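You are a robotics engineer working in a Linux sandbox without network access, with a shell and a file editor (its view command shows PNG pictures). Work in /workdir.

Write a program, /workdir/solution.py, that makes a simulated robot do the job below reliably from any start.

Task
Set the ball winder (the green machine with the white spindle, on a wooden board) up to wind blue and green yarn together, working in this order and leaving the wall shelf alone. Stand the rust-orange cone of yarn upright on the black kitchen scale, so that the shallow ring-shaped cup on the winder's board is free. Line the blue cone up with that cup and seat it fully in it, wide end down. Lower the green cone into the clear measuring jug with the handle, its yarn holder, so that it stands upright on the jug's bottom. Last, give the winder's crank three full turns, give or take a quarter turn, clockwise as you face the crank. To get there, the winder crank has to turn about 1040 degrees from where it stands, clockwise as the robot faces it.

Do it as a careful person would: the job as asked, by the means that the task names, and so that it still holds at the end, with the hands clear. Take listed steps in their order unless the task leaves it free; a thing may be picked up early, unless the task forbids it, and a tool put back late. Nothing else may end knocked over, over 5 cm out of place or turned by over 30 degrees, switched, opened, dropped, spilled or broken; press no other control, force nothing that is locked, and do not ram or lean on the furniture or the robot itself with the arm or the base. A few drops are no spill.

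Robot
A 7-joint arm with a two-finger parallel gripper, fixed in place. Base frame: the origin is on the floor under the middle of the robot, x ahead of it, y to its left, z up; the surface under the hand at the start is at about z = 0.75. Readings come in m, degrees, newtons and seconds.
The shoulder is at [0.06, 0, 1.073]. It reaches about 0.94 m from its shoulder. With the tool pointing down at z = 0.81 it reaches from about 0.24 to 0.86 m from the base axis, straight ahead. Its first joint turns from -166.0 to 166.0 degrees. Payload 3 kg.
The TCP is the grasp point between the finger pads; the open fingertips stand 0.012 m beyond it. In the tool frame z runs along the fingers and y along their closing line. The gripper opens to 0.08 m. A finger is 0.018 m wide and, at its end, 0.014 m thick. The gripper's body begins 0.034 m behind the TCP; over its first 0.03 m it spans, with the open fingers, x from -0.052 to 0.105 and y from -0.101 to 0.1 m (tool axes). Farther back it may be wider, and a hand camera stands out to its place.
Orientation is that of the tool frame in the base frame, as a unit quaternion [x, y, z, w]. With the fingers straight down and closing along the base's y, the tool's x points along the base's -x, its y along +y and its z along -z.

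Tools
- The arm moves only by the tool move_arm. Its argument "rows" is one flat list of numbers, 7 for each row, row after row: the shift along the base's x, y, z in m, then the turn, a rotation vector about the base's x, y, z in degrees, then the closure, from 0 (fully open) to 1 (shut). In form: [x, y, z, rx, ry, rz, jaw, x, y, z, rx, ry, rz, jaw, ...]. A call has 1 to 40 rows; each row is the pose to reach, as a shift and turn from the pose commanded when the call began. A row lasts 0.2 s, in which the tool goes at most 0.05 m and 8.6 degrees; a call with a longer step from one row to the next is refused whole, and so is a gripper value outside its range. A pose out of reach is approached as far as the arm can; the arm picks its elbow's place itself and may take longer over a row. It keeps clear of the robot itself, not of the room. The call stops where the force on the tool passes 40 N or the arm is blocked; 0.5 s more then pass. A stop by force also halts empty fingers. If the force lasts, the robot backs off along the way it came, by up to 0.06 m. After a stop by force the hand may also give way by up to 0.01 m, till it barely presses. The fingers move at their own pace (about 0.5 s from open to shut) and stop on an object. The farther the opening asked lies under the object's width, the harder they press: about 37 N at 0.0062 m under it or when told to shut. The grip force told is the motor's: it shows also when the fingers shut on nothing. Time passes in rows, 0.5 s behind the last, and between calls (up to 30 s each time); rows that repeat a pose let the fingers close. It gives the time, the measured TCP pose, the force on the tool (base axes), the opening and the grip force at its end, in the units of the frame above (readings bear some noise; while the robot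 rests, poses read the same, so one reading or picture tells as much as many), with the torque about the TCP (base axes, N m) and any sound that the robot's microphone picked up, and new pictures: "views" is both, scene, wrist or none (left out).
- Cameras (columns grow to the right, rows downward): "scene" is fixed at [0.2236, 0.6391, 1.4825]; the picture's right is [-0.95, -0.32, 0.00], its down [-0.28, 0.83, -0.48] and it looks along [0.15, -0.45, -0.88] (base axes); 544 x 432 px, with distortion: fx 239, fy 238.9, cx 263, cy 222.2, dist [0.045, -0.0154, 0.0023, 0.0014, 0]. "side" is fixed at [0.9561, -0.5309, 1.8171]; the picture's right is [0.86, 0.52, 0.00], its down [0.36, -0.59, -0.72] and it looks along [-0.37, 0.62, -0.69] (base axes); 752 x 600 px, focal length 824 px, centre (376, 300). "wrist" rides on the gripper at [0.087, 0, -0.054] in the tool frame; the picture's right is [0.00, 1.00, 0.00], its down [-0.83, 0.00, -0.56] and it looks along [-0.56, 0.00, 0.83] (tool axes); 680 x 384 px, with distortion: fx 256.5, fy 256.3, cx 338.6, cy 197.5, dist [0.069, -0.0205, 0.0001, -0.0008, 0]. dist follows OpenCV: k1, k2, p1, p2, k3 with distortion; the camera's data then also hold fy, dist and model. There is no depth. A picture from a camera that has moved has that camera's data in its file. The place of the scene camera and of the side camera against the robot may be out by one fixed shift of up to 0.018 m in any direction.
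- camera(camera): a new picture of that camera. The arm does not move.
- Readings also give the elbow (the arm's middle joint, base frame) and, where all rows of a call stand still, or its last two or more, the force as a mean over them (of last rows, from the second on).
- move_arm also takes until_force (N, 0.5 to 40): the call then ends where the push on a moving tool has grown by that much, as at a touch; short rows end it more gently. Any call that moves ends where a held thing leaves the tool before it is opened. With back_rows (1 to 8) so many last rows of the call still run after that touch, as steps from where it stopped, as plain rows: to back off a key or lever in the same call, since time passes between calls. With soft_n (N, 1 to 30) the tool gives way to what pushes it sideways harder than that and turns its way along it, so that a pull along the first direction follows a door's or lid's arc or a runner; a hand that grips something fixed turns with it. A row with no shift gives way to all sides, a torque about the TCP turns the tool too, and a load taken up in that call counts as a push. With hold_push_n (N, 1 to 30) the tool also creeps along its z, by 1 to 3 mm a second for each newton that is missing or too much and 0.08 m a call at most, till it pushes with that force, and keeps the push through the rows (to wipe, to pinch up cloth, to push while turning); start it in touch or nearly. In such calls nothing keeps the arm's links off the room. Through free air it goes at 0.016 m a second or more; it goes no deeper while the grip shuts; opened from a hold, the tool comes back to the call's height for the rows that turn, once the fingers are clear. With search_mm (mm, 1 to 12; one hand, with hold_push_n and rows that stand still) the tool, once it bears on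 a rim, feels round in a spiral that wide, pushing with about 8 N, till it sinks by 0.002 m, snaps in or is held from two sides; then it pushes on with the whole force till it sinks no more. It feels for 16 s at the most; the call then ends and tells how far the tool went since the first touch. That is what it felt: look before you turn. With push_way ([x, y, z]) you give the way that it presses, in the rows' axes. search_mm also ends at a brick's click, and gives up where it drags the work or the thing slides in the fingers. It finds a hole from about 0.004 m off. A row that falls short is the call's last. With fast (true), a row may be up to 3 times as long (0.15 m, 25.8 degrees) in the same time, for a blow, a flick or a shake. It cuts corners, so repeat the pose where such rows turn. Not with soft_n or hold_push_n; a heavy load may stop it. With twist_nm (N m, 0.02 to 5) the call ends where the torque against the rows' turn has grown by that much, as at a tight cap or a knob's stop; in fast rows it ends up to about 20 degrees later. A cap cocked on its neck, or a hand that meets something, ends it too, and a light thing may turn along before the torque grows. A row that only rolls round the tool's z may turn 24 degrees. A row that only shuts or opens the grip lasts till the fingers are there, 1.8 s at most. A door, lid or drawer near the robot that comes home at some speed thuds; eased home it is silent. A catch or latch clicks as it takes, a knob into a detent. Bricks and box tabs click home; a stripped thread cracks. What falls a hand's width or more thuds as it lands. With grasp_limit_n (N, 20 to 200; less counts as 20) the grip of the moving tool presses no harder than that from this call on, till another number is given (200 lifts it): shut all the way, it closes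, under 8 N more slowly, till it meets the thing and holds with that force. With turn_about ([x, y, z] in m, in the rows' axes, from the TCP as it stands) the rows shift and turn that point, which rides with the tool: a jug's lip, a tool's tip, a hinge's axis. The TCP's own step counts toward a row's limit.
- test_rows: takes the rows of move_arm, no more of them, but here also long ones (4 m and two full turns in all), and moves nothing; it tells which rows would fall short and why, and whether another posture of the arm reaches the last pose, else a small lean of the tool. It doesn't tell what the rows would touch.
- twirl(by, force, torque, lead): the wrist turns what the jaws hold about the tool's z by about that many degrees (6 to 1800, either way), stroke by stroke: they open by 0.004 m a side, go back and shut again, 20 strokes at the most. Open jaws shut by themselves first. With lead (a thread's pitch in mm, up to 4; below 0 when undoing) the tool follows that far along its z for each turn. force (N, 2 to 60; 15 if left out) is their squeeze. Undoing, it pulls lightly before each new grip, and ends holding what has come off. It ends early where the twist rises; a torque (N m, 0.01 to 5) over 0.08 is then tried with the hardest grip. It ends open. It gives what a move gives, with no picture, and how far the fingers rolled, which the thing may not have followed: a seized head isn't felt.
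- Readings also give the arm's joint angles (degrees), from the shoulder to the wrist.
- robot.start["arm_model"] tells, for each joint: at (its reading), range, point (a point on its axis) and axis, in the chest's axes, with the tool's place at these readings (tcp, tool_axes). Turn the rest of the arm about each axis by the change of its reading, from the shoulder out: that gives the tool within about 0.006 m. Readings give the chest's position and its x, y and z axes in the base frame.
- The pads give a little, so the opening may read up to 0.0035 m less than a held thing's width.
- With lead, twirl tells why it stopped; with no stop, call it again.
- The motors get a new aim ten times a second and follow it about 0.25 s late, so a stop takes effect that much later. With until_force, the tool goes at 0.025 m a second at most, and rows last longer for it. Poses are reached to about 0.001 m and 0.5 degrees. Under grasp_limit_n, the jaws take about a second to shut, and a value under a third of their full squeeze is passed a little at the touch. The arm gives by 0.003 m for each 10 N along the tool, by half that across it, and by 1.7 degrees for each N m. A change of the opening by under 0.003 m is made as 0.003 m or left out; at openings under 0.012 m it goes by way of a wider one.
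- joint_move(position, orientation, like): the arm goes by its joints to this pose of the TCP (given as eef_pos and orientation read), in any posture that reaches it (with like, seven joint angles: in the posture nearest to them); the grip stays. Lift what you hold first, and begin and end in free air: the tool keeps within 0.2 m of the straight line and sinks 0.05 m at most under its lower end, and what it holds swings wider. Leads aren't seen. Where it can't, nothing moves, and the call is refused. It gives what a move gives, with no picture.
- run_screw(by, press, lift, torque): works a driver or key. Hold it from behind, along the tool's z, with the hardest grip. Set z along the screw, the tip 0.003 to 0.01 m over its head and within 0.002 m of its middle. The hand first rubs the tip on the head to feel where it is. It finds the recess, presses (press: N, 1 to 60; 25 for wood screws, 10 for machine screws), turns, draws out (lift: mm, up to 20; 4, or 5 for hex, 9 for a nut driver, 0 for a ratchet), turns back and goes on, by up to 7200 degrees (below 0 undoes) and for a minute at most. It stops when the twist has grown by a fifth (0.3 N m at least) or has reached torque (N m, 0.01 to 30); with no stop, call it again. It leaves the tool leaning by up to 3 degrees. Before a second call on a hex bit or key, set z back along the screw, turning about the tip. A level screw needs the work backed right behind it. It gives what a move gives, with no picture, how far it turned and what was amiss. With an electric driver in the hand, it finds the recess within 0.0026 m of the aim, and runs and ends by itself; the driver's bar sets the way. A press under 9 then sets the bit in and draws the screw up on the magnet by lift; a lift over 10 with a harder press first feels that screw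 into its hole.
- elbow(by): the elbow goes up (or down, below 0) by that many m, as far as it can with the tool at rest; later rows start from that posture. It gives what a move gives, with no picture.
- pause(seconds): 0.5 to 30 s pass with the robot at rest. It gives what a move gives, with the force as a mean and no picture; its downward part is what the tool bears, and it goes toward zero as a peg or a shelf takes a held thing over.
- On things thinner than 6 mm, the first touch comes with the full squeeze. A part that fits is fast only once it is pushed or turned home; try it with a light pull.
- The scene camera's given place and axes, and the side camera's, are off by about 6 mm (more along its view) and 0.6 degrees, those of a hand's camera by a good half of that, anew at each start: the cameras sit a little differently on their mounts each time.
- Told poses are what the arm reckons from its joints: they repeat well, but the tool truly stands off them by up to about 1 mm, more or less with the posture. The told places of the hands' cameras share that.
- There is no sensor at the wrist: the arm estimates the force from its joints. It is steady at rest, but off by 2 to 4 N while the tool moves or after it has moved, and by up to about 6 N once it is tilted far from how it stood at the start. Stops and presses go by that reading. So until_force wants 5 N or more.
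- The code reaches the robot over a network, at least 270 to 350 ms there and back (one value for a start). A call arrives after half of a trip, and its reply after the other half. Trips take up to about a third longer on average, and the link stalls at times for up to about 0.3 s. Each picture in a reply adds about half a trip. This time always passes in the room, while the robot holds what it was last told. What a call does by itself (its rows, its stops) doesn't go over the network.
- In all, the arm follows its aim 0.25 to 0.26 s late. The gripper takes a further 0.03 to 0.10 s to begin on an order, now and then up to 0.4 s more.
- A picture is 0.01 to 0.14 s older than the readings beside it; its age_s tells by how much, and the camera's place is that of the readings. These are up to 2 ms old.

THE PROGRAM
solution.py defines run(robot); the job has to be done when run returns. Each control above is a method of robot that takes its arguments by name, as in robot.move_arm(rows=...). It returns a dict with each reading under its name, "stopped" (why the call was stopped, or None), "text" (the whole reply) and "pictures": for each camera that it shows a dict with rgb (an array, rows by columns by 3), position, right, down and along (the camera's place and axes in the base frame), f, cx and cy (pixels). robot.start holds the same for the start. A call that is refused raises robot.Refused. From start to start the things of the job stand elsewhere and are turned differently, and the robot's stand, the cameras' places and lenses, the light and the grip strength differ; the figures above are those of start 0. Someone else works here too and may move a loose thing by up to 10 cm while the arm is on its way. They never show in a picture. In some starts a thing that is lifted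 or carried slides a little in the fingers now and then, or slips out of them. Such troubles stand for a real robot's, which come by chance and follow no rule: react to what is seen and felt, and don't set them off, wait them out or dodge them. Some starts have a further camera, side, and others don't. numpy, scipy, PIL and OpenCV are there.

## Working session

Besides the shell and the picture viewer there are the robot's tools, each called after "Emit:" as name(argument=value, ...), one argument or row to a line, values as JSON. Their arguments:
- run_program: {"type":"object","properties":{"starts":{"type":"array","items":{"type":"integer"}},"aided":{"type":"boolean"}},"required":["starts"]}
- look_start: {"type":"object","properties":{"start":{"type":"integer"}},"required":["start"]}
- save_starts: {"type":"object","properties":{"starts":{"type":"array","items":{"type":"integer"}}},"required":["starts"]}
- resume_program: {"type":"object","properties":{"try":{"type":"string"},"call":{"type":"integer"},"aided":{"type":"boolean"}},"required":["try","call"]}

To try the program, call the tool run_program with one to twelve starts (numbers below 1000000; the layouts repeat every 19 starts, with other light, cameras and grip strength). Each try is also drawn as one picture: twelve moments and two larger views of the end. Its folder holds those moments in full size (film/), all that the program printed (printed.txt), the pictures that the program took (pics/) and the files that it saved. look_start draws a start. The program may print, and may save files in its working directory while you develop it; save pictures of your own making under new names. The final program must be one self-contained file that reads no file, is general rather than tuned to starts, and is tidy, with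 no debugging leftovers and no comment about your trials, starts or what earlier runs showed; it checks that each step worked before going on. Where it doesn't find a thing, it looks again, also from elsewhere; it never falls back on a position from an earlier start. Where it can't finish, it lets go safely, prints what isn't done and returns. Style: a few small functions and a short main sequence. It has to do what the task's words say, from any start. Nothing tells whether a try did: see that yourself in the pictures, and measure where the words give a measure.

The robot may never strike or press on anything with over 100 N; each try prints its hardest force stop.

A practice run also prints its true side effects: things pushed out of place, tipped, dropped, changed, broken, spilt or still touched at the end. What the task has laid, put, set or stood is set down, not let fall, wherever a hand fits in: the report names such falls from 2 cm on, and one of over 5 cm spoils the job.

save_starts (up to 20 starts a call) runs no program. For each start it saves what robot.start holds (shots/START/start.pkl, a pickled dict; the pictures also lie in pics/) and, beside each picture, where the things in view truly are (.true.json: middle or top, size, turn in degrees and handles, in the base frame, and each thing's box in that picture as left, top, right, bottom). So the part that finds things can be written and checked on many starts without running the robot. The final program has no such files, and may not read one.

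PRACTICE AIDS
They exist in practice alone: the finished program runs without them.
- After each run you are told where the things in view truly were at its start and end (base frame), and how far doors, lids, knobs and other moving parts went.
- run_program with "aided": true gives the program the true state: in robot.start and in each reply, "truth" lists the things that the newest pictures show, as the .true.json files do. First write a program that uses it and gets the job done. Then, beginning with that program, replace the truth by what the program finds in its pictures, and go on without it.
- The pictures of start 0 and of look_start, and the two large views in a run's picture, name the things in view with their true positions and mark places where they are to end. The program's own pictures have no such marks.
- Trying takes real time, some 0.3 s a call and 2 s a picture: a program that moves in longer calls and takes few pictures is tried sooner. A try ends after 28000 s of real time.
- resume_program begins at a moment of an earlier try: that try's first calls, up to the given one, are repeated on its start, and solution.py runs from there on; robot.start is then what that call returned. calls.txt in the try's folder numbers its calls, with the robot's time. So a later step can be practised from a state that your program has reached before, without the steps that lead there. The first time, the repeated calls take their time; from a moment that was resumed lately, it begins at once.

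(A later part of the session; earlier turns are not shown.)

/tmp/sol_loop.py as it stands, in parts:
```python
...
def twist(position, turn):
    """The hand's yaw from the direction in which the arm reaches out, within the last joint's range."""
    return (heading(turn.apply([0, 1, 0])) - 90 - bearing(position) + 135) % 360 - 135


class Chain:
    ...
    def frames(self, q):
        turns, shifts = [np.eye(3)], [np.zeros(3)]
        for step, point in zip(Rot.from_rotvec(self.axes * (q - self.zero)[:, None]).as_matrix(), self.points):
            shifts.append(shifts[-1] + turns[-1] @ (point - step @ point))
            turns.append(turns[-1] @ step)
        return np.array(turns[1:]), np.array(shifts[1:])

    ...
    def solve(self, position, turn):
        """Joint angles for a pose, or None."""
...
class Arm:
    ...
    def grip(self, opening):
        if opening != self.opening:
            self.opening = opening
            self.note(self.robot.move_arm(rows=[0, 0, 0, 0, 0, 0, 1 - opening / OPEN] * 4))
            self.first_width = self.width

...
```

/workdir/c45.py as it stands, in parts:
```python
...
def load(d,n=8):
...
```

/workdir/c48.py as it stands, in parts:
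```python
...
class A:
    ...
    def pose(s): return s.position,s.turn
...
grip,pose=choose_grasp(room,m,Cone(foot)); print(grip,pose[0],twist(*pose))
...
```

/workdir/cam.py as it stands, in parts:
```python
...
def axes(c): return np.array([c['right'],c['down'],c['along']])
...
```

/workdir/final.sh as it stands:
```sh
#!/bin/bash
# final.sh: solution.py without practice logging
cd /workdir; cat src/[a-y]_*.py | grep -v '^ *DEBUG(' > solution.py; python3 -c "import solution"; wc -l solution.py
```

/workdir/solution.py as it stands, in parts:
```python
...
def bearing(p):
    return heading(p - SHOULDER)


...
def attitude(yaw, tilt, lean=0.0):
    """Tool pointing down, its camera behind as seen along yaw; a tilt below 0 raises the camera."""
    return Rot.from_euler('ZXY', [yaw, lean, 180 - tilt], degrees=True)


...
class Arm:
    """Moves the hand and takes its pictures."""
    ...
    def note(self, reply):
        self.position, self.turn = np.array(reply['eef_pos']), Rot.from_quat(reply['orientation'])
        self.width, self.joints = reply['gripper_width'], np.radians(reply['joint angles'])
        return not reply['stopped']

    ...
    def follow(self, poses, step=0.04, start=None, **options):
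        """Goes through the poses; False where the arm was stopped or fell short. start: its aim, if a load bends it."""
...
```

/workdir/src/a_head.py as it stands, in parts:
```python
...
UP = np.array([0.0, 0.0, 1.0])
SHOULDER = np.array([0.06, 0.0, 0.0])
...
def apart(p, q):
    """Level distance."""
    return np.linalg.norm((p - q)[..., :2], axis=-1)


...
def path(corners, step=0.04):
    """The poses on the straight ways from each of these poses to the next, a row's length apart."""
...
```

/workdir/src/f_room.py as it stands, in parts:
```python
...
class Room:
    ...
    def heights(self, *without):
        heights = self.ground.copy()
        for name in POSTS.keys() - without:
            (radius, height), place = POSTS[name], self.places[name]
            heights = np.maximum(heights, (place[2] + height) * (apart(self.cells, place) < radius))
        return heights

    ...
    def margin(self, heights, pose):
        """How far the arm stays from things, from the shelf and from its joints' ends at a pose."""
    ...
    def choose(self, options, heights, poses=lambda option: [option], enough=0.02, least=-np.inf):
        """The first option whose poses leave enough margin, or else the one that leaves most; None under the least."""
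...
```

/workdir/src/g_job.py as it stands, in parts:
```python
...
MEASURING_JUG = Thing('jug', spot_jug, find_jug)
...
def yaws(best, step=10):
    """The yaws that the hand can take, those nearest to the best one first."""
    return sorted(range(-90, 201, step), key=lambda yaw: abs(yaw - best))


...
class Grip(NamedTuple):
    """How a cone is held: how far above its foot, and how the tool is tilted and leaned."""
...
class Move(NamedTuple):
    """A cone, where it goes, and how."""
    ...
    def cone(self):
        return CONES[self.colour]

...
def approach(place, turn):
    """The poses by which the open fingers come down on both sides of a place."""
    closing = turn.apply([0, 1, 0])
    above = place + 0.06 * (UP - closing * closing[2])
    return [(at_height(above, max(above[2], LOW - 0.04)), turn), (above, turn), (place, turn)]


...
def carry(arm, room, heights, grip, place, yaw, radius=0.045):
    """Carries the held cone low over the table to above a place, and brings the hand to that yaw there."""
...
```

Emit:
resume_program(
  try="040_start30002",
  call=94,
)

```text
start 30002: the program ran to its end; ended at 324 s after 60 calls; force stops 0; side effects: none; picture: runs/046_start30002/film.png
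truly, at the start (base frame, m): cone of yarn middle [0.357, -0.824, 0.825], turned -135.0 degrees; kitchen scale pan top [0.628, -0.303, 0.768], turned -135.0 degrees; cone of yarn middle [0.091, -0.494, 0.809], turned -35.0 degrees; cone cup of the ball winder top [0.357, -0.824, 0.766], turned -135.0 degrees; cone of yarn middle [0.114, -0.285, 0.809], turned 128.0 degrees; dye jug top [0.365, -0.12, 0.754], turned 91.0 degrees; winder crank middle [0.161, -0.654, 0.83], turned to 40.0 degrees (shut 0.0, open 360.0); counter key middle [0.235, -0.543, 0.807], slid to -0.0 (shut 0.0, open 0.005); number wheel middle [0.248, -0.525, 0.777], turned to -0.0 degrees (shut 0.0, open 360.0); row counter middle [0.247, -0.53, 0.775], turned -135.0 degrees; stirring stick middle [0.398, -0.684, 1.235], turned -135.0 degrees; index card middle [0.414, -0.385, 0.75], turned -135.0 degrees; ink pad middle [0.523, -0.481, 0.758], turned -135.0 degrees; measuring jug middle [0.365, -0.106, 0.822], turned 91.0 degrees; winder spindle middle [0.251, -0.718, 0.838], turned to 200.0 degrees (shut 0.0, open 360.0); kitchen scale tare button middle [0.515, -0.268, 0.769], slid to -0.0 (shut 0.0, open 0.002)
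truly, at the end (base frame, m): cone of yarn middle [0.627, -0.303, 0.827], turned -105.0 degrees; kitchen scale pan top [0.628, -0.303, 0.768], turned -135.0 degrees; cone of yarn middle [0.357, -0.82, 0.825], turned 3.0 degrees; cone cup of the ball winder top [0.357, -0.824, 0.766], turned -135.0 degrees; cone of yarn middle [0.078, -0.318, 0.809], turned 101.0 degrees; dye jug top [0.365, -0.12, 0.754], turned 91.0 degrees; winder crank middle [0.161, -0.654, 0.83], turned to 40.0 degrees (shut 0.0, open 360.0); counter key middle [0.235, -0.543, 0.807], slid to -0.0 (shut 0.0, open 0.005); number wheel middle [0.248, -0.525, 0.777], turned to -0.0 degrees (shut 0.0, open 360.0); row counter middle [0.247, -0.53, 0.775], turned -135.0 degrees; winder spindle middle [0.251, -0.718, 0.838], turned to 200.0 degrees (shut 0.0, open 360.0); stirring stick middle [0.398, -0.684, 1.235], turned -135.0 degrees; weaving comb middle [0.368, -0.636, 0.755], turned -135.0 degrees; index card middle [0.414, -0.385, 0.75], turned -135.0 degrees; rubber stamp middle [0.481, -0.608, 0.789], turned -135.0 degrees; tape measure middle [0.346, -0.841, 1.263], turned -135.0 degrees
truly, parts that move: winder crank turns from 0 (shut) to 360 (open) degrees: 40 at the start, 40 to 40 on the way, 40 at the end; counter key slides from 0 (shut) to 5 (open) mm: -0 at the start, -0 to -0 on the way, -0 at the end; number wheel turns from 0 (shut) to 360 (open) degrees: -0 at the start, -0 to -0 on the way, -0 at the end; winder spindle turns from 0 (shut) to 360 (open) degrees: 200 at the start, 200 to 200 on the way, 200 at the end; kitchen scale tare button slides from 0 (shut) to 2 (open) mm: -0 at the start, -0 to -0 on the way, -0 at the end; yellow weft row slides from 0 (shut) to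 90 (open) mm: 60 at the start, 60 to 60 on the way, 60 at the end; button box lid turns from 0 (shut) to 100 (open) degrees: -0 at the start, -0 to -0 on the way, -0 at the end; mister trigger turns from 0 (shut) to 20 (open) degrees: -0 at the start, -0 to -0 on the way, -0 at the end
stopped, not found: blue cone; not done: rust cone onto the scale; blue cone into the cup; green cone into the jug; three turns of the crank
```

```bash
cd /workdir && cat > exp_a.py <<'EOF'

def run(robot):
    robot.start=dict(robot.start,arm_model=None)
    arm=Arm.__new__(Arm); arm.robot=robot; arm.opening=0; arm.note(robot.start); print(robot.start['text'])
    P=[[0.113,-0.288,0.896],[0.14,-0.315,0.896],[0.17,-0.334,0.896],[0.2,-0.328,0.896],[0.23,-0.321,0.896],[0.26,-0.32,0.896],[0.29,-0.318,0.896],[0.32,-0.309,0.896],[0.349,-0.285,1.045],[0.364,-0.255,1.045]]
    poses=[(np.array(p),attitude(bearing(np.array(p))-30-0.7*k,0)) for k,p in enumerate(P)]
    real=robot.move_arm
    class R:
        def move_arm(s,**k):
            r=real(**k); print(r['stopped'],'\n',r['text']); return r
    arm.robot=R(); arm.follow(poses,step=0.045)
EOF
cat src/[a-y]_*.py exp_a.py | grep -v DEBUG > solution.py
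```

```text
(no output)
```

Emit:
resume_program(
  try="040_start30002",
  call=94,
)

```text
start 30002: the program ran to its end; ended at 209 s after 1 calls; force stops 0; side effects: none; picture: runs/047_start30002/film.png
truly, at the start (base frame, m): cone of yarn middle [0.357, -0.824, 0.825], turned -135.0 degrees; kitchen scale pan top [0.628, -0.303, 0.768], turned -135.0 degrees; cone of yarn middle [0.091, -0.494, 0.809], turned -35.0 degrees; cone cup of the ball winder top [0.357, -0.824, 0.766], turned -135.0 degrees; cone of yarn middle [0.114, -0.285, 0.809], turned 128.0 degrees; dye jug top [0.365, -0.12, 0.754], turned 91.0 degrees; winder crank middle [0.161, -0.654, 0.83], turned to 40.0 degrees (shut 0.0, open 360.0); counter key middle [0.235, -0.543, 0.807], slid to -0.0 (shut 0.0, open 0.005); number wheel middle [0.248, -0.525, 0.777], turned to -0.0 degrees (shut 0.0, open 360.0); row counter middle [0.247, -0.53, 0.775], turned -135.0 degrees; stirring stick middle [0.398, -0.684, 1.235], turned -135.0 degrees; index card middle [0.414, -0.385, 0.75], turned -135.0 degrees; ink pad middle [0.523, -0.481, 0.758], turned -135.0 degrees; measuring jug middle [0.365, -0.106, 0.822], turned 91.0 degrees; winder spindle middle [0.251, -0.718, 0.838], turned to 200.0 degrees (shut 0.0, open 360.0); kitchen scale tare button middle [0.515, -0.268, 0.769], slid to -0.0 (shut 0.0, open 0.002)
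truly, at the end (base frame, m): cone of yarn middle [0.627, -0.303, 0.827], turned -105.0 degrees; kitchen scale pan top [0.628, -0.303, 0.768], turned -135.0 degrees; cone of yarn middle [0.357, -0.82, 0.825], turned 3.0 degrees; cone cup of the ball winder top [0.357, -0.824, 0.766], turned -135.0 degrees; cone of yarn middle [0.249, -0.32, 0.809], turned -25.0 degrees; dye jug top [0.365, -0.12, 0.754], turned 91.0 degrees; winder crank middle [0.161, -0.654, 0.83], turned to 40.0 degrees (shut 0.0, open 360.0); index card middle [0.414, -0.385, 0.75], turned -135.0 degrees; measuring jug middle [0.365, -0.106, 0.822], turned 91.0 degrees; kitchen scale tare button middle [0.515, -0.268, 0.769], slid to -0.0 (shut 0.0, open 0.002); number wheel middle [0.248, -0.525, 0.777], turned to -0.0 degrees (shut 0.0, open 360.0); counter key middle [0.235, -0.543, 0.807], slid to -0.0 (shut 0.0, open 0.005); row counter middle [0.247, -0.53, 0.775], turned -135.0 degrees; ink pad middle [0.523, -0.481, 0.758], turned -135.0 degrees; kitchen scale middle [0.615, -0.29, 0.759], turned -135.0 degrees; rubber stamp middle [0.481, -0.608, 0.789], turned -135.0 degrees
truly, parts that move: winder crank turns from 0 (shut) to 360 (open) degrees: 40 at the start, 40 to 40 on the way, 40 at the end; counter key slides from 0 (shut) to 5 (open) mm: -0 at the start, -0 to -0 on the way, -0 at the end; number wheel turns from 0 (shut) to 360 (open) degrees: -0 at the start, -0 to -0 on the way, -0 at the end; winder spindle turns from 0 (shut) to 360 (open) degrees: 200 at the start, 200 to 200 on the way, 200 at the end; kitchen scale tare button slides from 0 (shut) to 2 (open) mm: -0 at the start, -0 to -0 on the way, -0 at the end
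clock: 201.4
eef_pos: [0.1127, -0.2854, 0.8511]
orientation: [-0.504, 0.864, 0.001, -0.002]
wrist_force: [-0.6, 2.8, -1.8]
mean force: [-0.75, 2.63, -1.76]
wrist_torque: [-0.36, -0.1, -0.16]
gripper_width: 0.0514
grip_force: 32.0
joint angles: [-41.7, -17.2, -49.9, 173.7, -38.0, 21.9, -114.9]
elbow: [-0.014, -0.019, 1.391]
joints allow a turn about the tool's z of: [230.0, -90.0]
chest position: [0.0002, 0.0002, 1.073]
chest axes: [[1.0, 0.0, 0.0], [0.0, 1.0, 0.0], [0.0, 0.0, 1.0]]
stopped in row 33: the held thing left the tool; the commanded pose is now the measured one 
 clock: 208.6
eef_pos: [0.3227, -0.3074, 0.9102]
orientation: [0.671, 0.741, -0.006, -0.002]
wrist_force: [-0.1, -1.2, -0.4]
wrist_torque: [0.04, -0.02, -0.32]
gripper_width: 0.0
grip_force: 17.6
joint angles: [-24.6, -8.1, -25.8, 154.8, -7.8, 32.9, 40.7]
elbow: [0.0709, -0.045, 1.3961]
joints allow a turn about the tool's z of: [80.0, -290.0]
chest position: [0.0001, 0.0002, 1.073]
chest axes: [[1.0, 0.0, 0.0002], [0.0, 1.0, -0.0001], [-0.0002, 0.0001, 1.0]]
stopped in row 33: the held thing left the tool; the commanded pose is now the measured one
```

```bash
cd /workdir && ./final.sh; cat > c49.py <<'EOF'
from c45 import *
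room=pickle.load(open('room30002.pkl','rb')); H=room.heights('rust cone'); ch=room.chain
print('tcp',ch.tcp,'points',ch.points.round(3),'axes',ch.axes.round(2),'tool',ch.tool.round(2))
print('wrist in tool',((ch.points[5]-ch.tcp)@ch.tool).round(3),((ch.points[6]-ch.tcp)@ch.tool).round(3))
import re
for l in open('runs/041_start30002/log.txt'):
    if 'blocked' in l or 'passed its limit' in l or l.startswith('120 ') or l.startswith('90 '):
        q=np.radians(eval(re.search(r' q (\[.*?\])',l).group(1))); p0=np.array(eval(re.search(r'(\[.*?\])',l).group(1))); p,t=ch.pose(q)
        turns,shifts=ch.frames(q)
        ax=np.array([p0+t.apply([0,0,z]) for z in(-0.2,-0.25,-0.3,-0.35,-0.38)])
        w=ch.points[5]@turns[4].T+shifts[4]
        f=lambda x:(round(float((x-room.winder.spindle)@room.winder.along),3),round(float(x[2]),3))
        print(l.split()[0],p0,'margin %.3f'%room.margin(H,(p0,t)),[f(a) for a in ax],'wrist',f(w))
EOF
python3 c49.py
```

```text
1059 solution.py
tcp [ 0.376  -0.3066  1.0863] points [[ 0.06   0.     1.073]
 [ 0.06   0.     1.073]
 [-0.087 -0.015  1.352]
 [-0.03  -0.068  1.379]
 [ 0.297 -0.267  1.293]
 [ 0.297 -0.267  1.293]
 [ 0.376 -0.306  1.186]] axes [[ 0.    0.    1.  ]
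 [-0.1   0.99  0.  ]
 [-0.47 -0.05  0.88]
 [ 0.55  0.76  0.33]
 [ 0.82 -0.41 -0.41]
 [ 0.45  0.89 -0.  ]
 [ 0.   -0.   -1.  ]] tool [[-1. -0.  0.]
 [-0.  1. -0.]
 [-0. -0. -1.]]
wrist in tool [ 0.079  0.04  -0.207] [-0.   0.  -0.1]
90 [ 0.385 -0.525  0.85 ] margin 0.043 [(0.01, 1.043), (0.023, 1.091), (0.036, 1.139), (0.049, 1.188), (0.056, 1.217)] wrist (-0.061, 1.077)
91 [ 0.375 -0.508  0.944] margin -0.019 [(-0.006, 1.136), (0.008, 1.184), (0.021, 1.232), (0.035, 1.28), (0.043, 1.309)] wrist (-0.083, 1.162)
93 [ 0.372 -0.504  0.947] margin -0.020 [(-0.007, 1.138), (0.008, 1.185), (0.023, 1.233), (0.037, 1.281), (0.046, 1.309)] wrist (-0.084, 1.171)
95 [ 0.369 -0.5    0.949] margin -0.020 [(-0.008, 1.139), (0.007, 1.186), (0.023, 1.233), (0.038, 1.281), (0.048, 1.309)] wrist (-0.083, 1.171)
97 [ 0.366 -0.496  0.952] margin -0.021 [(-0.009, 1.14), (0.007, 1.187), (0.024, 1.234), (0.041, 1.281), (0.051, 1.31)] wrist (-0.083, 1.171)
99 [ 0.363 -0.493  0.954] margin -0.017 [(-0.014, 1.142), (0.003, 1.189), (0.02, 1.236), (0.036, 1.283), (0.046, 1.311)] wrist (-0.084, 1.18)
100 [ 0.36  -0.489  0.956] margin -0.016 [(-0.016, 1.143), (0.001, 1.19), (0.018, 1.237), (0.035, 1.284), (0.046, 1.312)] wrist (-0.086, 1.182)
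102 [ 0.357 -0.486  0.958] margin -0.017 [(-0.016, 1.144), (0.002, 1.19), (0.02, 1.237), (0.039, 1.283), (0.05, 1.311)] wrist (-0.086, 1.182)
104 [ 0.353 -0.481  0.962] margin -0.016 [(-0.018, 1.146), (0.001, 1.192), (0.02, 1.238), (0.04, 1.284), (0.051, 1.312)] wrist (-0.088, 1.191)
106 [ 0.35  -0.476  0.966] margin -0.015 [(-0.021, 1.149), (-0.001, 1.194), (0.019, 1.24), (0.039, 1.286), (0.051, 1.313)] wrist (-0.088, 1.191)
108 [ 0.346 -0.47   0.971] margin -0.016 [(-0.021, 1.15), (0.001, 1.195), (0.022, 1.24), (0.044, 1.285), (0.057, 1.312)] wrist (-0.093, 1.193)
109 [ 0.341 -0.465  0.975] margin -0.015 [(-0.024, 1.152), (-0.001, 1.197), (0.021, 1.241), (0.044, 1.286), (0.058, 1.312)] wrist (-0.09, 1.199)
111 [ 0.338 -0.461  0.983] margin -0.013 [(-0.026, 1.159), (-0.003, 1.203), (0.021, 1.247), (0.044, 1.291), (0.058, 1.317)] wrist (-0.092, 1.208)
113 [ 0.336 -0.458  0.986] margin -0.013 [(-0.027, 1.16), (-0.003, 1.204), (0.021, 1.247), (0.045, 1.291), (0.06, 1.317)] wrist (-0.092, 1.208)
115 [ 0.334 -0.456  0.992] margin -0.011 [(-0.029, 1.166), (-0.005, 1.209), (0.019, 1.253), (0.043, 1.296), (0.058, 1.322)] wrist (-0.097, 1.219)
117 [ 0.333 -0.455  0.994] margin -0.013 [(-0.028, 1.166), (-0.003, 1.209), (0.022, 1.252), (0.047, 1.295), (0.063, 1.321)] wrist (-0.095, 1.219)
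118 [ 0.332 -0.454  0.996] margin -0.012 [(-0.029, 1.168), (-0.004, 1.211), (0.021, 1.254), (0.046, 1.297), (0.061, 1.323)] wrist (-0.095, 1.219)
120 [ 0.332 -0.455  1.04 ] margin -0.016 [(-0.026, 1.211), (-0.0, 1.254), (0.025, 1.297), (0.051, 1.339), (0.066, 1.365)] wrist (-0.092, 1.261)
132 [ 0.364 -0.505  1.025] margin -0.010 [(-0.019, 1.217), (-0.006, 1.265), (0.006, 1.313), (0.019, 1.361), (0.027, 1.39)] wrist (-0.1, 1.251)
147 [ 0.369 -0.512  1.025] margin -0.018 [(-0.011, 1.217), (0.002, 1.265), (0.014, 1.313), (0.027, 1.361), (0.035, 1.39)] wrist (-0.091, 1.251)
148 [ 0.37  -0.514  1.026] margin -0.020 [(-0.009, 1.218), (0.004, 1.266), (0.016, 1.314), (0.029, 1.362), (0.037, 1.391)] wrist (-0.091, 1.251)
160 [ 0.369 -0.513  1.017] margin -0.019 [(-0.01, 1.209), (0.003, 1.257), (0.016, 1.305), (0.029, 1.353), (0.036, 1.382)] wrist (-0.089, 1.244)
161 [ 0.37  -0.512  1.018] margin -0.019 [(-0.01, 1.21), (0.003, 1.258), (0.016, 1.306), (0.029, 1.354), (0.036, 1.383)] wrist (-0.09, 1.237)
173 [ 0.363 -0.506  1.014] margin -0.005 [(-0.023, 1.207), (-0.011, 1.255), (0.001, 1.304), (0.013, 1.352), (0.02, 1.381)] wrist (-0.104, 1.237)
188 [ 0.363 -0.506  1.017] margin -0.005 [(-0.023, 1.21), (-0.011, 1.258), (0.001, 1.307), (0.013, 1.355), (0.02, 1.384)] wrist (-0.102, 1.244)
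203 [ 0.362 -0.506  1.018] margin -0.004 [(-0.024, 1.211), (-0.012, 1.259), (0.0, 1.308), (0.012, 1.356), (0.02, 1.385)] wrist (-0.102, 1.244)
218 [ 0.363 -0.506  1.022] margin -0.009 [(-0.02, 1.214), (-0.007, 1.262), (0.006, 1.31), (0.019, 1.358), (0.026, 1.387)] wrist (-0.102, 1.244)
233 [ 0.363 -0.506  1.023] margin -0.009 [(-0.02, 1.215), (-0.007, 1.263), (0.006, 1.311), (0.019, 1.359), (0.026, 1.388)] wrist (-0.102, 1.244)
```

```bash
cd /workdir && cat > c50.py <<'EOF'
import json,glob,numpy as np,pickle
for s in range(19):
    T={}
    for f in glob.glob(f'shots/{s}/pics/*.true.json'):
        d=json.load(open(f)); d=d if isinstance(d,list) else d.get('things',d)
        for o in d: T[o['name']]=o
    if 'winder spindle' in T and 'cone cup of the ball winder' in T:
        sp=np.array(T['winder spindle']['centre'])[:2]; cu=T['cone cup of the ball winder']; cu=np.array(cu.get('top',cu.get('centre')))[:2]
        a=(cu-sp)/np.linalg.norm(cu-sp); print(s,'d %.3f'%((sp-[0.06,0])@a+0.034))
    else: print(s,list(T)[:5])
P=pickle.load(open('runs/041_start30003/log.pkl','rb'))
for o in P[52]['truth']:
    if 'winder' in o['name']: print({k:v for k,v in o.items() if k!='box'})
EOF
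python3 c50.py
cat > exp_b.py <<'EOF'

def run(robot):
    print(robot.start['text'])
    for k in range(8):
        r=robot.move_arm(rows=[0,0,0.005,0,0,0,1-0.03/0.08]*3,views='wrist' if k in(0,3) else 'none')
        print(r['eef_pos'],r['wrist_force'],r['wrist_torque'],r['gripper_width'],np.round(r['joint angles']),r['stopped'])
EOF
cp exp_b.py solution.py
```

```text
0 d 0.726
1 ['cone of yarn', 'kitchen scale pan', 'cone cup of the ball winder', 'dye jug', 'winder crank']
2 ['cone of yarn', 'kitchen scale pan', 'cone cup of the ball winder', 'dye jug', 'winder crank']
3 ['cone of yarn', 'kitchen scale pan', 'cone cup of the ball winder', 'dye jug', 'winder crank']
4 d 0.726
5 ['cone of yarn', 'kitchen scale pan', 'cone cup of the ball winder', 'dye jug', 'winder crank']
6 ['cone of yarn', 'kitchen scale pan', 'cone cup of the ball winder', 'dye jug', 'winder crank']
7 d 0.726
8 ['cone of yarn', 'kitchen scale pan', 'cone cup of the ball winder', 'dye jug', 'winder crank']
9 ['cone of yarn', 'kitchen scale pan', 'cone cup of the ball winder', 'dye jug', 'winder crank']
10 ['cone of yarn', 'kitchen scale pan', 'cone cup of the ball winder', 'dye jug', 'winder crank']
11 d 0.727
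12 d 0.659
13 ['cone of yarn', 'kitchen scale pan', 'cone cup of the ball winder', 'dye jug', 'winder crank']
14 ['cone of yarn', 'kitchen scale pan', 'cone cup of the ball winder', 'dye jug', 'winder crank']
15 ['cone of yarn', 'kitchen scale pan', 'cone cup of the ball winder', 'dye jug', 'winder crank']
16 ['cone of yarn', 'kitchen scale pan', 'cone cup of the ball winder', 'dye jug', 'winder crank']
17 ['cone of yarn', 'kitchen scale pan', 'cone cup of the ball winder', 'dye jug', 'winder crank']
18 ['cone of yarn', 'kitchen scale pan', 'cone cup of the ball winder', 'dye jug', 'winder crank']
{'name': 'cone cup of the ball winder', 'top': [0.935, -0.08, 0.766], 'size': [0.086, 0.086], 'yaw': -90.0}
{'name': 'winder crank', 'centre': [0.676, -0.092, 0.781], 'handles': [[0.664, -0.096, 0.773]], 'moves': 'turns', 'axis': [1.0, 0.0, 0.0], 'pivot': [0.724, -0.08, 0.808], 'now': 515.3, 'shut_open': [0.0, 360.0]}
{'name': 'winder spindle', 'centre': [0.785, -0.08, 0.838], 'moves': 'turns', 'axis': [0.0, 0.0, 1.0], 'pivot': [0.785, -0.08, 0.813], 'now': 2576.3, 'shut_open': [0.0, 360.0]}
```

Emit:
resume_program(
  try="041_start30003",
  call=175,
)

```text
start 30003: the program crashed; ended at 402 s after 1 calls; force stops 0; side effects: winder crank is still touched; picture: runs/048_start30003/film.png
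truly, at the start (base frame, m): cone of yarn middle [0.935, -0.08, 0.825], turned -90.0 degrees; kitchen scale pan top [0.758, 0.48, 0.768], turned -90.0 degrees; cone of yarn middle [0.417, 0.212, 0.809], turned 18.0 degrees; cone cup of the ball winder top [0.935, -0.08, 0.766], turned -90.0 degrees; cone of yarn middle [0.576, 0.181, 0.809], turned -54.0 degrees; dye jug top [0.484, 0.454, 0.754], turned 176.0 degrees; winder crank middle [0.676, -0.099, 0.83], turned to 40.0 degrees (shut 0.0, open 360.0); counter key middle [0.65, 0.032, 0.807], slid to -0.0 (shut 0.0, open 0.005); stirring stick middle [0.865, 0.047, 1.235], turned -90.0 degrees; number wheel middle [0.646, 0.054, 0.777], turned to -0.0 degrees (shut 0.0, open 360.0); row counter middle [0.65, 0.05, 0.775], turned -90.0 degrees; index card middle [0.665, 0.27, 0.75], turned -90.0 degrees
truly, at the end (base frame, m): cone of yarn middle [0.762, 0.49, 0.827], turned -55.0 degrees; kitchen scale pan top [0.758, 0.48, 0.768], turned -90.0 degrees; cone of yarn middle [0.936, -0.079, 0.825], turned 51.0 degrees; cone cup of the ball winder top [0.935, -0.08, 0.766], turned -90.0 degrees; cone of yarn middle [0.483, 0.454, 0.813], turned -82.0 degrees; dye jug top [0.484, 0.454, 0.754], turned 176.0 degrees; winder crank middle [0.676, -0.088, 0.78], turned to 523.4 degrees (shut 0.0, open 360.0); counter key middle [0.65, 0.032, 0.807], slid to -0.0 (shut 0.0, open 0.005); row counter middle [0.65, 0.05, 0.775], turned -90.0 degrees; winder spindle middle [0.785, -0.08, 0.838], turned to 2616.9 degrees (shut 0.0, open 360.0); number wheel middle [0.646, 0.054, 0.777], turned to -0.0 degrees (shut 0.0, open 360.0); weaving comb middle [0.809, 0.075, 0.755], turned -88.0 degrees; lap loom middle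 [0.81, -0.31, 0.767], turned -90.0 degrees; yellow weft row middle [0.822, -0.31, 0.781], slid to 0.06 (shut 0.0, open 0.09); rubber stamp middle [0.87, 0.16, 0.789], turned -90.0 degrees; index card middle [0.665, 0.27, 0.75], turned -90.0 degrees
truly, parts that move: winder crank turns from 0 (shut) to 360 (open) degrees: 40 at the start, 40 to 523.4 on the way, 523.4 at the end; counter key slides from 0 (shut) to 5 (open) mm: -0 at the start, -0 to -0 on the way, -0 at the end; number wheel turns from 0 (shut) to 360 (open) degrees: -0 at the start, -0 to -0 on the way, -0 at the end; kitchen scale tare button slides from 0 (shut) to 2 (open) mm: -0 at the start, -0 to -0 on the way, -0 at the end; winder spindle turns from 0 (shut) to 360 (open) degrees: 200 at the start, 200 to 2616.9 on the way, 2616.9 at the end; mister trigger turns from 0 (shut) to 20 (open) degrees: -0 at the start, -0 to -0 on the way, -0 at the end; yellow weft row slides from 0 (shut) to 90 (open) mm: 60 at the start, 60 to 60 on the way, 60 at the end; carder feed roller turns from 0 (shut) to 360 (open) degrees: 0 at the start, 0 to 0 on the way, 0 at the end
clock: 400.1
eef_pos: [0.6583, -0.0945, 0.7725]
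orientation: [0.03, 0.975, 0.14, 0.173]
wrist_force: [2.4, 2.5, 5.8]
mean force: [2.34, 1.99, 5.04]
wrist_torque: [0.03, 0.52, -0.06]
gripper_width: 0.0292
grip_force: 0.0
joint angles: [-28.6, 38.4, 20.9, 119.9, 44.7, 9.8, -53.6]
elbow: [0.2989, -0.0969, 1.273]
joints allow a turn about the tool's z of: [190.0, -240.0]
chest position: [-0.0001, 0.0001, 1.0732]
chest axes: [[1.0, 0.0, 0.0001], [0.0, 1.0, -0.0001], [-0.0001, 0.0001, 1.0]]
Traceback (most recent call last):
  File "solution.py", line 6, in run
    print(r['eef_pos'],r['wrist_force'],r['wrist_torque'],r['gripper_width'],np.round(r['joint angles']),r['stopped'])
                                                                             ^^
NameError: name 'np' is not defined
```

```bash
cd /workdir && cat > solution.py <<'EOF'
import numpy as np
def run(robot):
    def show(r):
        c=[o['now'] for o in r.get('truth') or [] if o['name']=='winder crank']
        print(r['eef_pos'],r['wrist_force'],r['wrist_torque'],r['gripper_width'],np.round(r['joint angles']),r['stopped'],c)
    show(robot.move_arm(rows=[0,0,0,0,0,0,1-0.03/0.08],views='both'))
    for k in range(10):
        show(robot.move_arm(rows=[0,0,0.004,0,0,0,1-0.03/0.08]*3,views='wrist'))
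EOF
```

```text
(no output)
```

Emit:
resume_program(
  try="041_start30003",
  call=175,
  aided=true,
)

```text
start 30003: the program ran to its end; ended at 418 s after 11 calls; force stops 0; side effects: none; picture: runs/049_start30003/film.png
truly, at the start (base frame, m): cone of yarn middle [0.935, -0.08, 0.825], turned -90.0 degrees; kitchen scale pan top [0.758, 0.48, 0.768], turned -90.0 degrees; cone of yarn middle [0.417, 0.212, 0.809], turned 18.0 degrees; cone cup of the ball winder top [0.935, -0.08, 0.766], turned -90.0 degrees; cone of yarn middle [0.576, 0.181, 0.809], turned -54.0 degrees; dye jug top [0.484, 0.454, 0.754], turned 176.0 degrees; winder crank middle [0.676, -0.099, 0.83], turned to 40.0 degrees (shut 0.0, open 360.0); counter key middle [0.65, 0.032, 0.807], slid to -0.0 (shut 0.0, open 0.005); stirring stick middle [0.865, 0.047, 1.235], turned -90.0 degrees; number wheel middle [0.646, 0.054, 0.777], turned to -0.0 degrees (shut 0.0, open 360.0); row counter middle [0.65, 0.05, 0.775], turned -90.0 degrees; index card middle [0.665, 0.27, 0.75], turned -90.0 degrees
truly, at the end (base frame, m): cone of yarn middle [0.762, 0.49, 0.827], turned -55.0 degrees; kitchen scale pan top [0.758, 0.48, 0.768], turned -90.0 degrees; cone of yarn middle [0.936, -0.079, 0.825], turned 51.0 degrees; cone cup of the ball winder top [0.935, -0.08, 0.766], turned -90.0 degrees; cone of yarn middle [0.483, 0.454, 0.813], turned -82.0 degrees; dye jug top [0.484, 0.454, 0.754], turned 176.0 degrees; winder crank middle [0.676, -0.086, 0.779], turned to 527.5 degrees (shut 0.0, open 360.0); counter key middle [0.65, 0.032, 0.807], slid to -0.0 (shut 0.0, open 0.005); winder spindle middle [0.785, -0.08, 0.838], turned to 2637.6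 degrees (shut 0.0, open 360.0); row counter middle [0.65, 0.05, 0.775], turned -90.0 degrees; number wheel middle [0.646, 0.054, 0.777], turned to -0.0 degrees (shut 0.0, open 360.0); weaving comb middle [0.809, 0.075, 0.755], turned -88.0 degrees; lap loom middle [0.81, -0.31, 0.767], turned -90.0 degrees; yellow weft row middle [0.822, -0.31, 0.781], slid to 0.06 (shut 0.0, open 0.09); rubber stamp middle [0.87, 0.16, 0.789], turned -90.0 degrees; index card middle [0.665, 0.27, 0.75], turned -90.0 degrees
truly, parts that move: winder crank turns from 0 (shut) to 360 (open) degrees: 40 at the start, 40 to 527.5 on the way, 527.5 at the end; counter key slides from 0 (shut) to 5 (open) mm: -0 at the start, -0 to -0 on the way, -0 at the end; number wheel turns from 0 (shut) to 360 (open) degrees: -0 at the start, -0 to -0 on the way, -0 at the end; winder spindle turns from 0 (shut) to 360 (open) degrees: 2579.3 at the start, 2579.3 to 2637.6 on the way, 2637.6 at the end; yellow weft row slides from 0 (shut) to 90 (open) mm: 60 at the start, 60 to 60 on the way, 60 at the end
[0.6583, -0.0945, 0.7725] [2.3, 2.5, 5.7] [0.05, 0.52, -0.07] 0.0292 [-29.  38.  21. 120.  45.  10. -54.] None [515.9]
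[0.6581, -0.0879, 0.7814] [1.5, -3.0, -4.1] [0.09, -0.04, -0.04] 0.0301 [-28.  37.  21. 121.  45.  10. -53.] None [522.4]
[0.6581, -0.0881, 0.7847] [3.0, -3.6, -2.1] [0.08, 0.24, 0.06] 0.03 [-28.  36.  21. 121.  45.  10. -52.] None [523.6]
[0.6589, -0.0875, 0.7893] [4.2, -2.5, -2.4] [0.13, 0.15, 0.18] 0.0299 [-28.  36.  20. 121.  44.  11. -52.] None [526.9]
[0.6584, -0.0872, 0.7936] [3.1, 0.4, -0.2] [-0.02, 0.3, -0.11] 0.0298 [-27.  35.  20. 122.  44.  11. -51.] None [527.5]
[0.6582, -0.0873, 0.797] [3.1, 0.2, -1.7] [0.01, 0.2, -0.15] 0.0298 [-27.  34.  20. 122.  44.  12. -51.] None [527.5]
[0.6583, -0.0874, 0.8012] [1.4, -1.6, -2.6] [0.15, -0.03, 0.04] 0.0298 [-27.  34.  20. 122.  44.  12. -51.] None [527.5]
[0.6583, -0.0874, 0.8057] [2.4, 1.0, -0.3] [-0.07, 0.19, -0.13] 0.0298 [-27.  33.  20. 122.  44.  12. -50.] None [527.5]
[0.6582, -0.0873, 0.8097] [0.2, 0.6, -1.1] [0.01, -0.11, -0.23] 0.0298 [-27.  32.  20. 122.  44.  13. -50.] None [527.5]
[0.6583, -0.0874, 0.8136] [1.9, 0.4, -2.3] [0.14, 0.08, -0.11] 0.0298 [-27.  32.  19. 123.  43.  13. -49.] None [527.5]
[0.6584, -0.0872, 0.8175] [2.7, 0.1, -1.0] [0.17, 0.19, -0.04] 0.0298 [-27.  31.  19. 123.  43.  14. -49.] None [527.5]
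```

```bash
cd /workdir && ./final.sh; ls -d runs/*/ | while read d; do [ -f $d/log.txt ] && echo $d; done | cut -c6-8 | uniq -c | tail -12; cat > c51.py <<'EOF'
import re,glob,sys,numpy as np
for d in sorted(glob.glob('runs/%s_*/log.txt'%sys.argv[1])):
    L=[l for l in open(d) if ' wind/' in l]; out=[]; allF=[]
    for l in L:
        p=eval(re.search(r'(\[.*?\])',l).group(1)); w=float(re.search(r' w (\S+)',l).group(1)); F=eval(re.search(r' F (\[.*?\])',l).group(1))
        if w<0.02:
            allF.append(np.linalg.norm(F))
            if p[2]<0.781: out.append('%.0f:%.0f/%+.0f'%(p[2]*1000,np.hypot(*F[:2]),F[2]))
    if allF: print(d[5:-8],len(allF),'max %.0f'%max(allF),' '.join(out))
EOF
for r in 03[0-2] 041; do python3 c51.py "$r"; done
```

```text
1059 solution.py
      1 019
      6 020
      4 021
      4 022
      6 026
      2 027
      1 028
      4 029
      1 035
      1 038
      1 039
      2 041
041_start30003 24 max 24 772:7/-4 771:21/-12 776:8/+0 774:10/+1 777:4/-1
```

```bash
cd /workdir && for r in "01[5-9]" "02*"; do python3 c51.py "$r"; done | tail -45; grep -n "def on_knob" -A 9 runs/029_*/solution.py | head -12
```

```text
015_start10 26 max 13 771:12/-5 778:2/-6 771:1/-0 774:4/-1 772:6/-3 778:6/-5
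015_start14 24 max 16 770:8/-4 770:15/-5 775:8/+1 773:9/+0 775:6/-1
017_start2 24 max 8 773:1/+1 772:2/+1 779:2/-2 772:4/+0 777:3/+1
017_start3 27 max 13 772:6/-5 777:4/-1 772:5/-1 773:2/-2 770:2/-1 773:4/-1 780:2/-3
017_start5 24 max 15 772:6/-1 780:5/-1 770:14/-7 776:4/-2 776:6/+2 774:4/-0
017_start6 24 max 10 770:6/-8 772:8/-3 779:5/-4 774:8/+2 776:4/+1
017_start7 25 max 14 772:8/-4 780:3/-4 770:10/-7 779:4/-2 771:12/-5 776:5/-1
020_start12 24 max 18 772:6/-8 780:5/-3 772:10/-10 778:6/-1 771:16/-9 777:7/-1
020_start13 24 max 13 775:6/-1 780:3/-1 773:9/-5 778:4/-1 775:12/-3 777:3/+3
020_start2 24 max 9 774:2/+1 773:3/-0 780:2/+2 773:6/-3 778:2/+4
020_start4 24 max 4 776:2/-2 777:3/-2 779:2/-1 775:4/-1 778:3/+2
020_start8 24 max 14 773:8/-8 780:3/-3 771:11/-9 779:6/-2 774:12/-5 778:6/+1
026_start1 24 max 9 773:3/-2 774:4/-2 780:4/-4 774:9/-1 777:5/-0
026_start15 24 max 10 773:7/-4 779:3/-2 773:9/-4 777:3/+1 775:9/+1 776:4/+1
026_start16 24 max 12 772:8/-6 772:10/-6 780:5/-4 773:12/-3 776:5/+0
026_start17 24 max 13 773:5/-3 772:9/-5 779:5/+1 773:12/-6 778:3/+1
026_start18 24 max 13 773:7/-6 773:11/-7 777:5/-3 775:8/-1 776:4/-1
026_start9 24 max 13 772:7/-2 773:11/-1 778:5/+2 773:13/-2 776:6/+0
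runs/029_start14/solution.py:992:def on_knob(winder, angle, middle):
runs/029_start14/solution.py-993-    """The hand's pose at an angle of a stroke. The knob rolls between the pads, and the hand rolls a little too."""
runs/029_start14/solution.py-994-    rock = 8 * (angle - middle) / STROKE
runs/029_start14/solution.py-995-    lean = np.radians(13 + rock)
runs/029_start14/solution.py-996-    roll = -KNOB_RADIUS * np.radians(angle - middle - rock) * np.clip(2 * np.sin(np.radians(middle)), -1, 1)
runs/029_start14/solution.py-997-    place = winder.knob(angle) - 0.007 * winder.along + (0.003 + roll) * winder.offset(0, -np.sin(lean), np.cos(lean))
runs/029_start14/solution.py-998-    return at_height(place, max(place[2], TABLE + 0.027)), attitude(heading(winder.along), 20, 13 + rock)
runs/029_start14/solution.py-999-
runs/029_start14/solution.py-1000-
runs/029_start14/solution.py-1001-def wind(arm, room, angle, goal):
--
runs/029_start16/solution.py:992:def on_knob(winder, angle, middle):
```

```bash
cd /workdir && cat > c52.py <<'EOF'
from c45 import *
room=pickle.load(open('room30002.pkl','rb'))
class A:
    slid=0
    def __init__(s,pose): s.position,s.turn=pose; s.way=None
    @property
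    def pose(s): return s.position,s.turn
    def follow(s,p,step=0.04): s.way=path([s.pose,*p],step); s.corners=p; return True
m=Move('green',MEASURING_JUG,0.014,Grip(0.101,0),0,0.055)
room.places['blue cone']=room.places['cup']
H=room.heights(m.cone.name); foot=room.places[m.cone.name]; grip=m.grip
for y in yaws(0):
    ps=approach(*grip.pose(foot,y)); print(y,'%.4f'%min(room.margin(H,p) for p in ps),end=' | ')
pose=np.array([0.1127,-0.2854,0.8511]),Rot.from_quat([-0.504,0.864,0.001,-0.002]); print('\ntwist',twist(*pose))
place=room.places['jug']; arm=A(pose)
yaw=room.choose(yaws(m.yaw),room.heights(m.cone.name,m.target.name),lambda y:[grip.pose(place+z*UP,y) for z in(0,0.04)])
carry(arm,room,H,grip,place,yaw)
for p in arm.way[:14]:
    q=room.chain.solve(*p); print(p[0].round(3),'r%.3f tw%.0f'%(apart(p[0],SHOULDER),twist(*p)),None if q is None else np.degrees(q).round(),'m %.3f'%room.margin(H,p))
rows=[(*(p-pose[0]),*(t*pose[1].inv()).as_rotvec(degrees=True),1) for p,t in arm.way[1:]]
open('solution.py','w').write('''
def run(robot):
    r=robot.move_arm(rows=%r,views='both'); print(r['stopped'],r['text'])
'''%np.ravel(rows).round(5).tolist()); print(len(rows))
EOF
python3 c52.py
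```

```text
0 0.0123 | -10 0.0123 | 10 0.0123 | -20 0.0123 | 20 0.0123 | -30 0.0123 | 30 0.0123 | -40 0.0123 | 40 0.0123 | -50 0.0123 | 50 0.0123 | -60 0.0123 | 60 0.0123 | -70 0.0123 | 70 0.0123 | -80 0.0123 | 80 0.0123 | -90 0.0123 | 90 0.0123 | 100 0.0123 | 110 0.0123 | 120 0.0123 | 130 0.0123 | 140 0.0123 | 150 0.0123 | 160 0.0123 | 170 0.0123 | 180 0.0123 | 190 0.0123 | 200 0.0123 | 
twist 140.0506122191925
[ 0.113 -0.285  0.851] r0.290 tw140 [ -80.  -13.    0.  176.   -1.   18. -139.] m 0.011
[ 0.113 -0.285  0.896] r0.290 tw140 [ -80.  -26.    0.  175.   -0.   30. -140.] m 0.013
[ 0.126 -0.298  0.896] r0.305 tw133 [ -77.  -22.    0.  173.   -0.   30. -133.] m 0.021
[ 0.14  -0.31   0.896] r0.320 tw126 [ -76.  -19.    0.  170.   -0.   29. -126.] m 0.020
[ 0.155 -0.321  0.896] r0.335 tw119 [ -74.  -17.    0.  168.   -0.   29. -119.] m 0.020
[ 0.17  -0.332  0.896] r0.350 tw112 [ -72.  -14.    0.  165.   -0.   29. -112.] m 0.020
[ 0.185 -0.33   0.896] r0.353 tw105 [ -69.  -13.    0.  165.   -0.   29. -105.] m 0.020
[ 0.2   -0.328  0.896] r0.357 tw99 [-67. -13.   0. 164.  -0.  29. -99.] m 0.020
[ 0.215 -0.324  0.896] r0.360 tw92 [-64. -12.   0. 163.  -0.  29. -92.] m 0.020
[ 0.23  -0.321  0.896] r0.363 tw85 [-62. -12.   0. 163.  -0.  29. -85.] m 0.020
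[ 0.245 -0.32   0.896] r0.370 tw78 [-60. -11.   0. 161.  -0.  29. -78.] m 0.020
[ 0.26  -0.32   0.896] r0.377 tw71 [-58.  -9.   0. 160.  -0.  29. -71.] m 0.020
[ 0.275 -0.319  0.896] r0.385 tw64 [-56.  -8.   0. 159.  -0.  29. -64.] m 0.020
[ 0.29  -0.318  0.896] r0.392 tw57 [-54.  -7.   0. 157.  -0.  30. -57.] m 0.021
30
```

Emit:
resume_program(
  try="040_start30002",
  call=94,
)

```text
start 30002: the program ran to its end; ended at 209 s after 1 calls; force stops 0; side effects: cone green is still touched; picture: runs/050_start30002/film.png
truly, at the start (base frame, m): cone of yarn middle [0.357, -0.824, 0.825], turned -135.0 degrees; kitchen scale pan top [0.628, -0.303, 0.768], turned -135.0 degrees; cone of yarn middle [0.091, -0.494, 0.809], turned -35.0 degrees; cone cup of the ball winder top [0.357, -0.824, 0.766], turned -135.0 degrees; cone of yarn middle [0.114, -0.285, 0.809], turned 128.0 degrees; dye jug top [0.365, -0.12, 0.754], turned 91.0 degrees; winder crank middle [0.161, -0.654, 0.83], turned to 40.0 degrees (shut 0.0, open 360.0); counter key middle [0.235, -0.543, 0.807], slid to -0.0 (shut 0.0, open 0.005); number wheel middle [0.248, -0.525, 0.777], turned to -0.0 degrees (shut 0.0, open 360.0); row counter middle [0.247, -0.53, 0.775], turned -135.0 degrees; stirring stick middle [0.398, -0.684, 1.235], turned -135.0 degrees; index card middle [0.414, -0.385, 0.75], turned -135.0 degrees; ink pad middle [0.523, -0.481, 0.758], turned -135.0 degrees; measuring jug middle [0.365, -0.106, 0.822], turned 91.0 degrees; winder spindle middle [0.251, -0.718, 0.838], turned to 200.0 degrees (shut 0.0, open 360.0); kitchen scale tare button middle [0.515, -0.268, 0.769], slid to -0.0 (shut 0.0, open 0.002)
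truly, at the end (base frame, m): cone of yarn middle [0.627, -0.303, 0.827], turned -105.0 degrees; kitchen scale pan top [0.628, -0.303, 0.768], turned -135.0 degrees; cone of yarn middle [0.357, -0.82, 0.825], turned 3.0 degrees; cone cup of the ball winder top [0.357, -0.824, 0.766], turned -135.0 degrees; cone of yarn middle [0.363, -0.122, 1.003], turned 6.0 degrees; dye jug top [0.365, -0.12, 0.754], turned 91.0 degrees; winder crank middle [0.161, -0.654, 0.83], turned to 40.0 degrees (shut 0.0, open 360.0); measuring jug middle [0.365, -0.106, 0.822], turned 91.0 degrees; sponge middle [0.467, 0.014, 0.766]; kitchen scale tare button middle [0.515, -0.268, 0.769], slid to -0.0 (shut 0.0, open 0.002); index card middle [0.414, -0.385, 0.75], turned -135.0 degrees; kitchen scale middle [0.615, -0.29, 0.759], turned -135.0 degrees; lock of wool middle [0.58, 0.099, 0.76], turned -135.0 degrees; wire drum brush middle [0.647, 0.067, 0.761], turned -135.0 degrees; lock of wool middle [0.541, 0.138, 0.76], turned -135.0 degrees
truly, parts that move: winder crank turns from 0 (shut) to 360 (open) degrees: 40 at the start, 40 to 40 on the way, 40 at the end; counter key slides from 0 (shut) to 5 (open) mm: -0 at the start, -0 to -0 on the way, -0 at the end; number wheel turns from 0 (shut) to 360 (open) degrees: -0 at the start, -0 to -0 on the way, -0 at the end; winder spindle turns from 0 (shut) to 360 (open) degrees: 200 at the start, 200 to 200 on the way, 200 at the end; kitchen scale tare button slides from 0 (shut) to 2 (open) mm: -0 at the start, -0 to -0 on the way, -0 at the end
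None clock: 208.2
eef_pos: [0.3638, -0.1218, 1.0452]
orientation: [0.511, 0.859, -0.002, -0.001]
wrist_force: [-0.5, -0.7, -2.8]
wrist_torque: [0.15, -0.17, -0.18]
gripper_width: 0.0514
grip_force: 32.0
joint angles: [-25.9, -39.1, 4.0, 158.6, 2.8, 60.6, 37.4]
elbow: [-0.0591, 0.064, 1.3701]
joints allow a turn about the tool's z of: [130.0, -300.0]
chest position: [0.0002, 0.0002, 1.073]
chest axes: [[1.0, 0.0, 0.0], [0.0, 1.0, 0.0], [0.0, 0.0, 1.0]]
```

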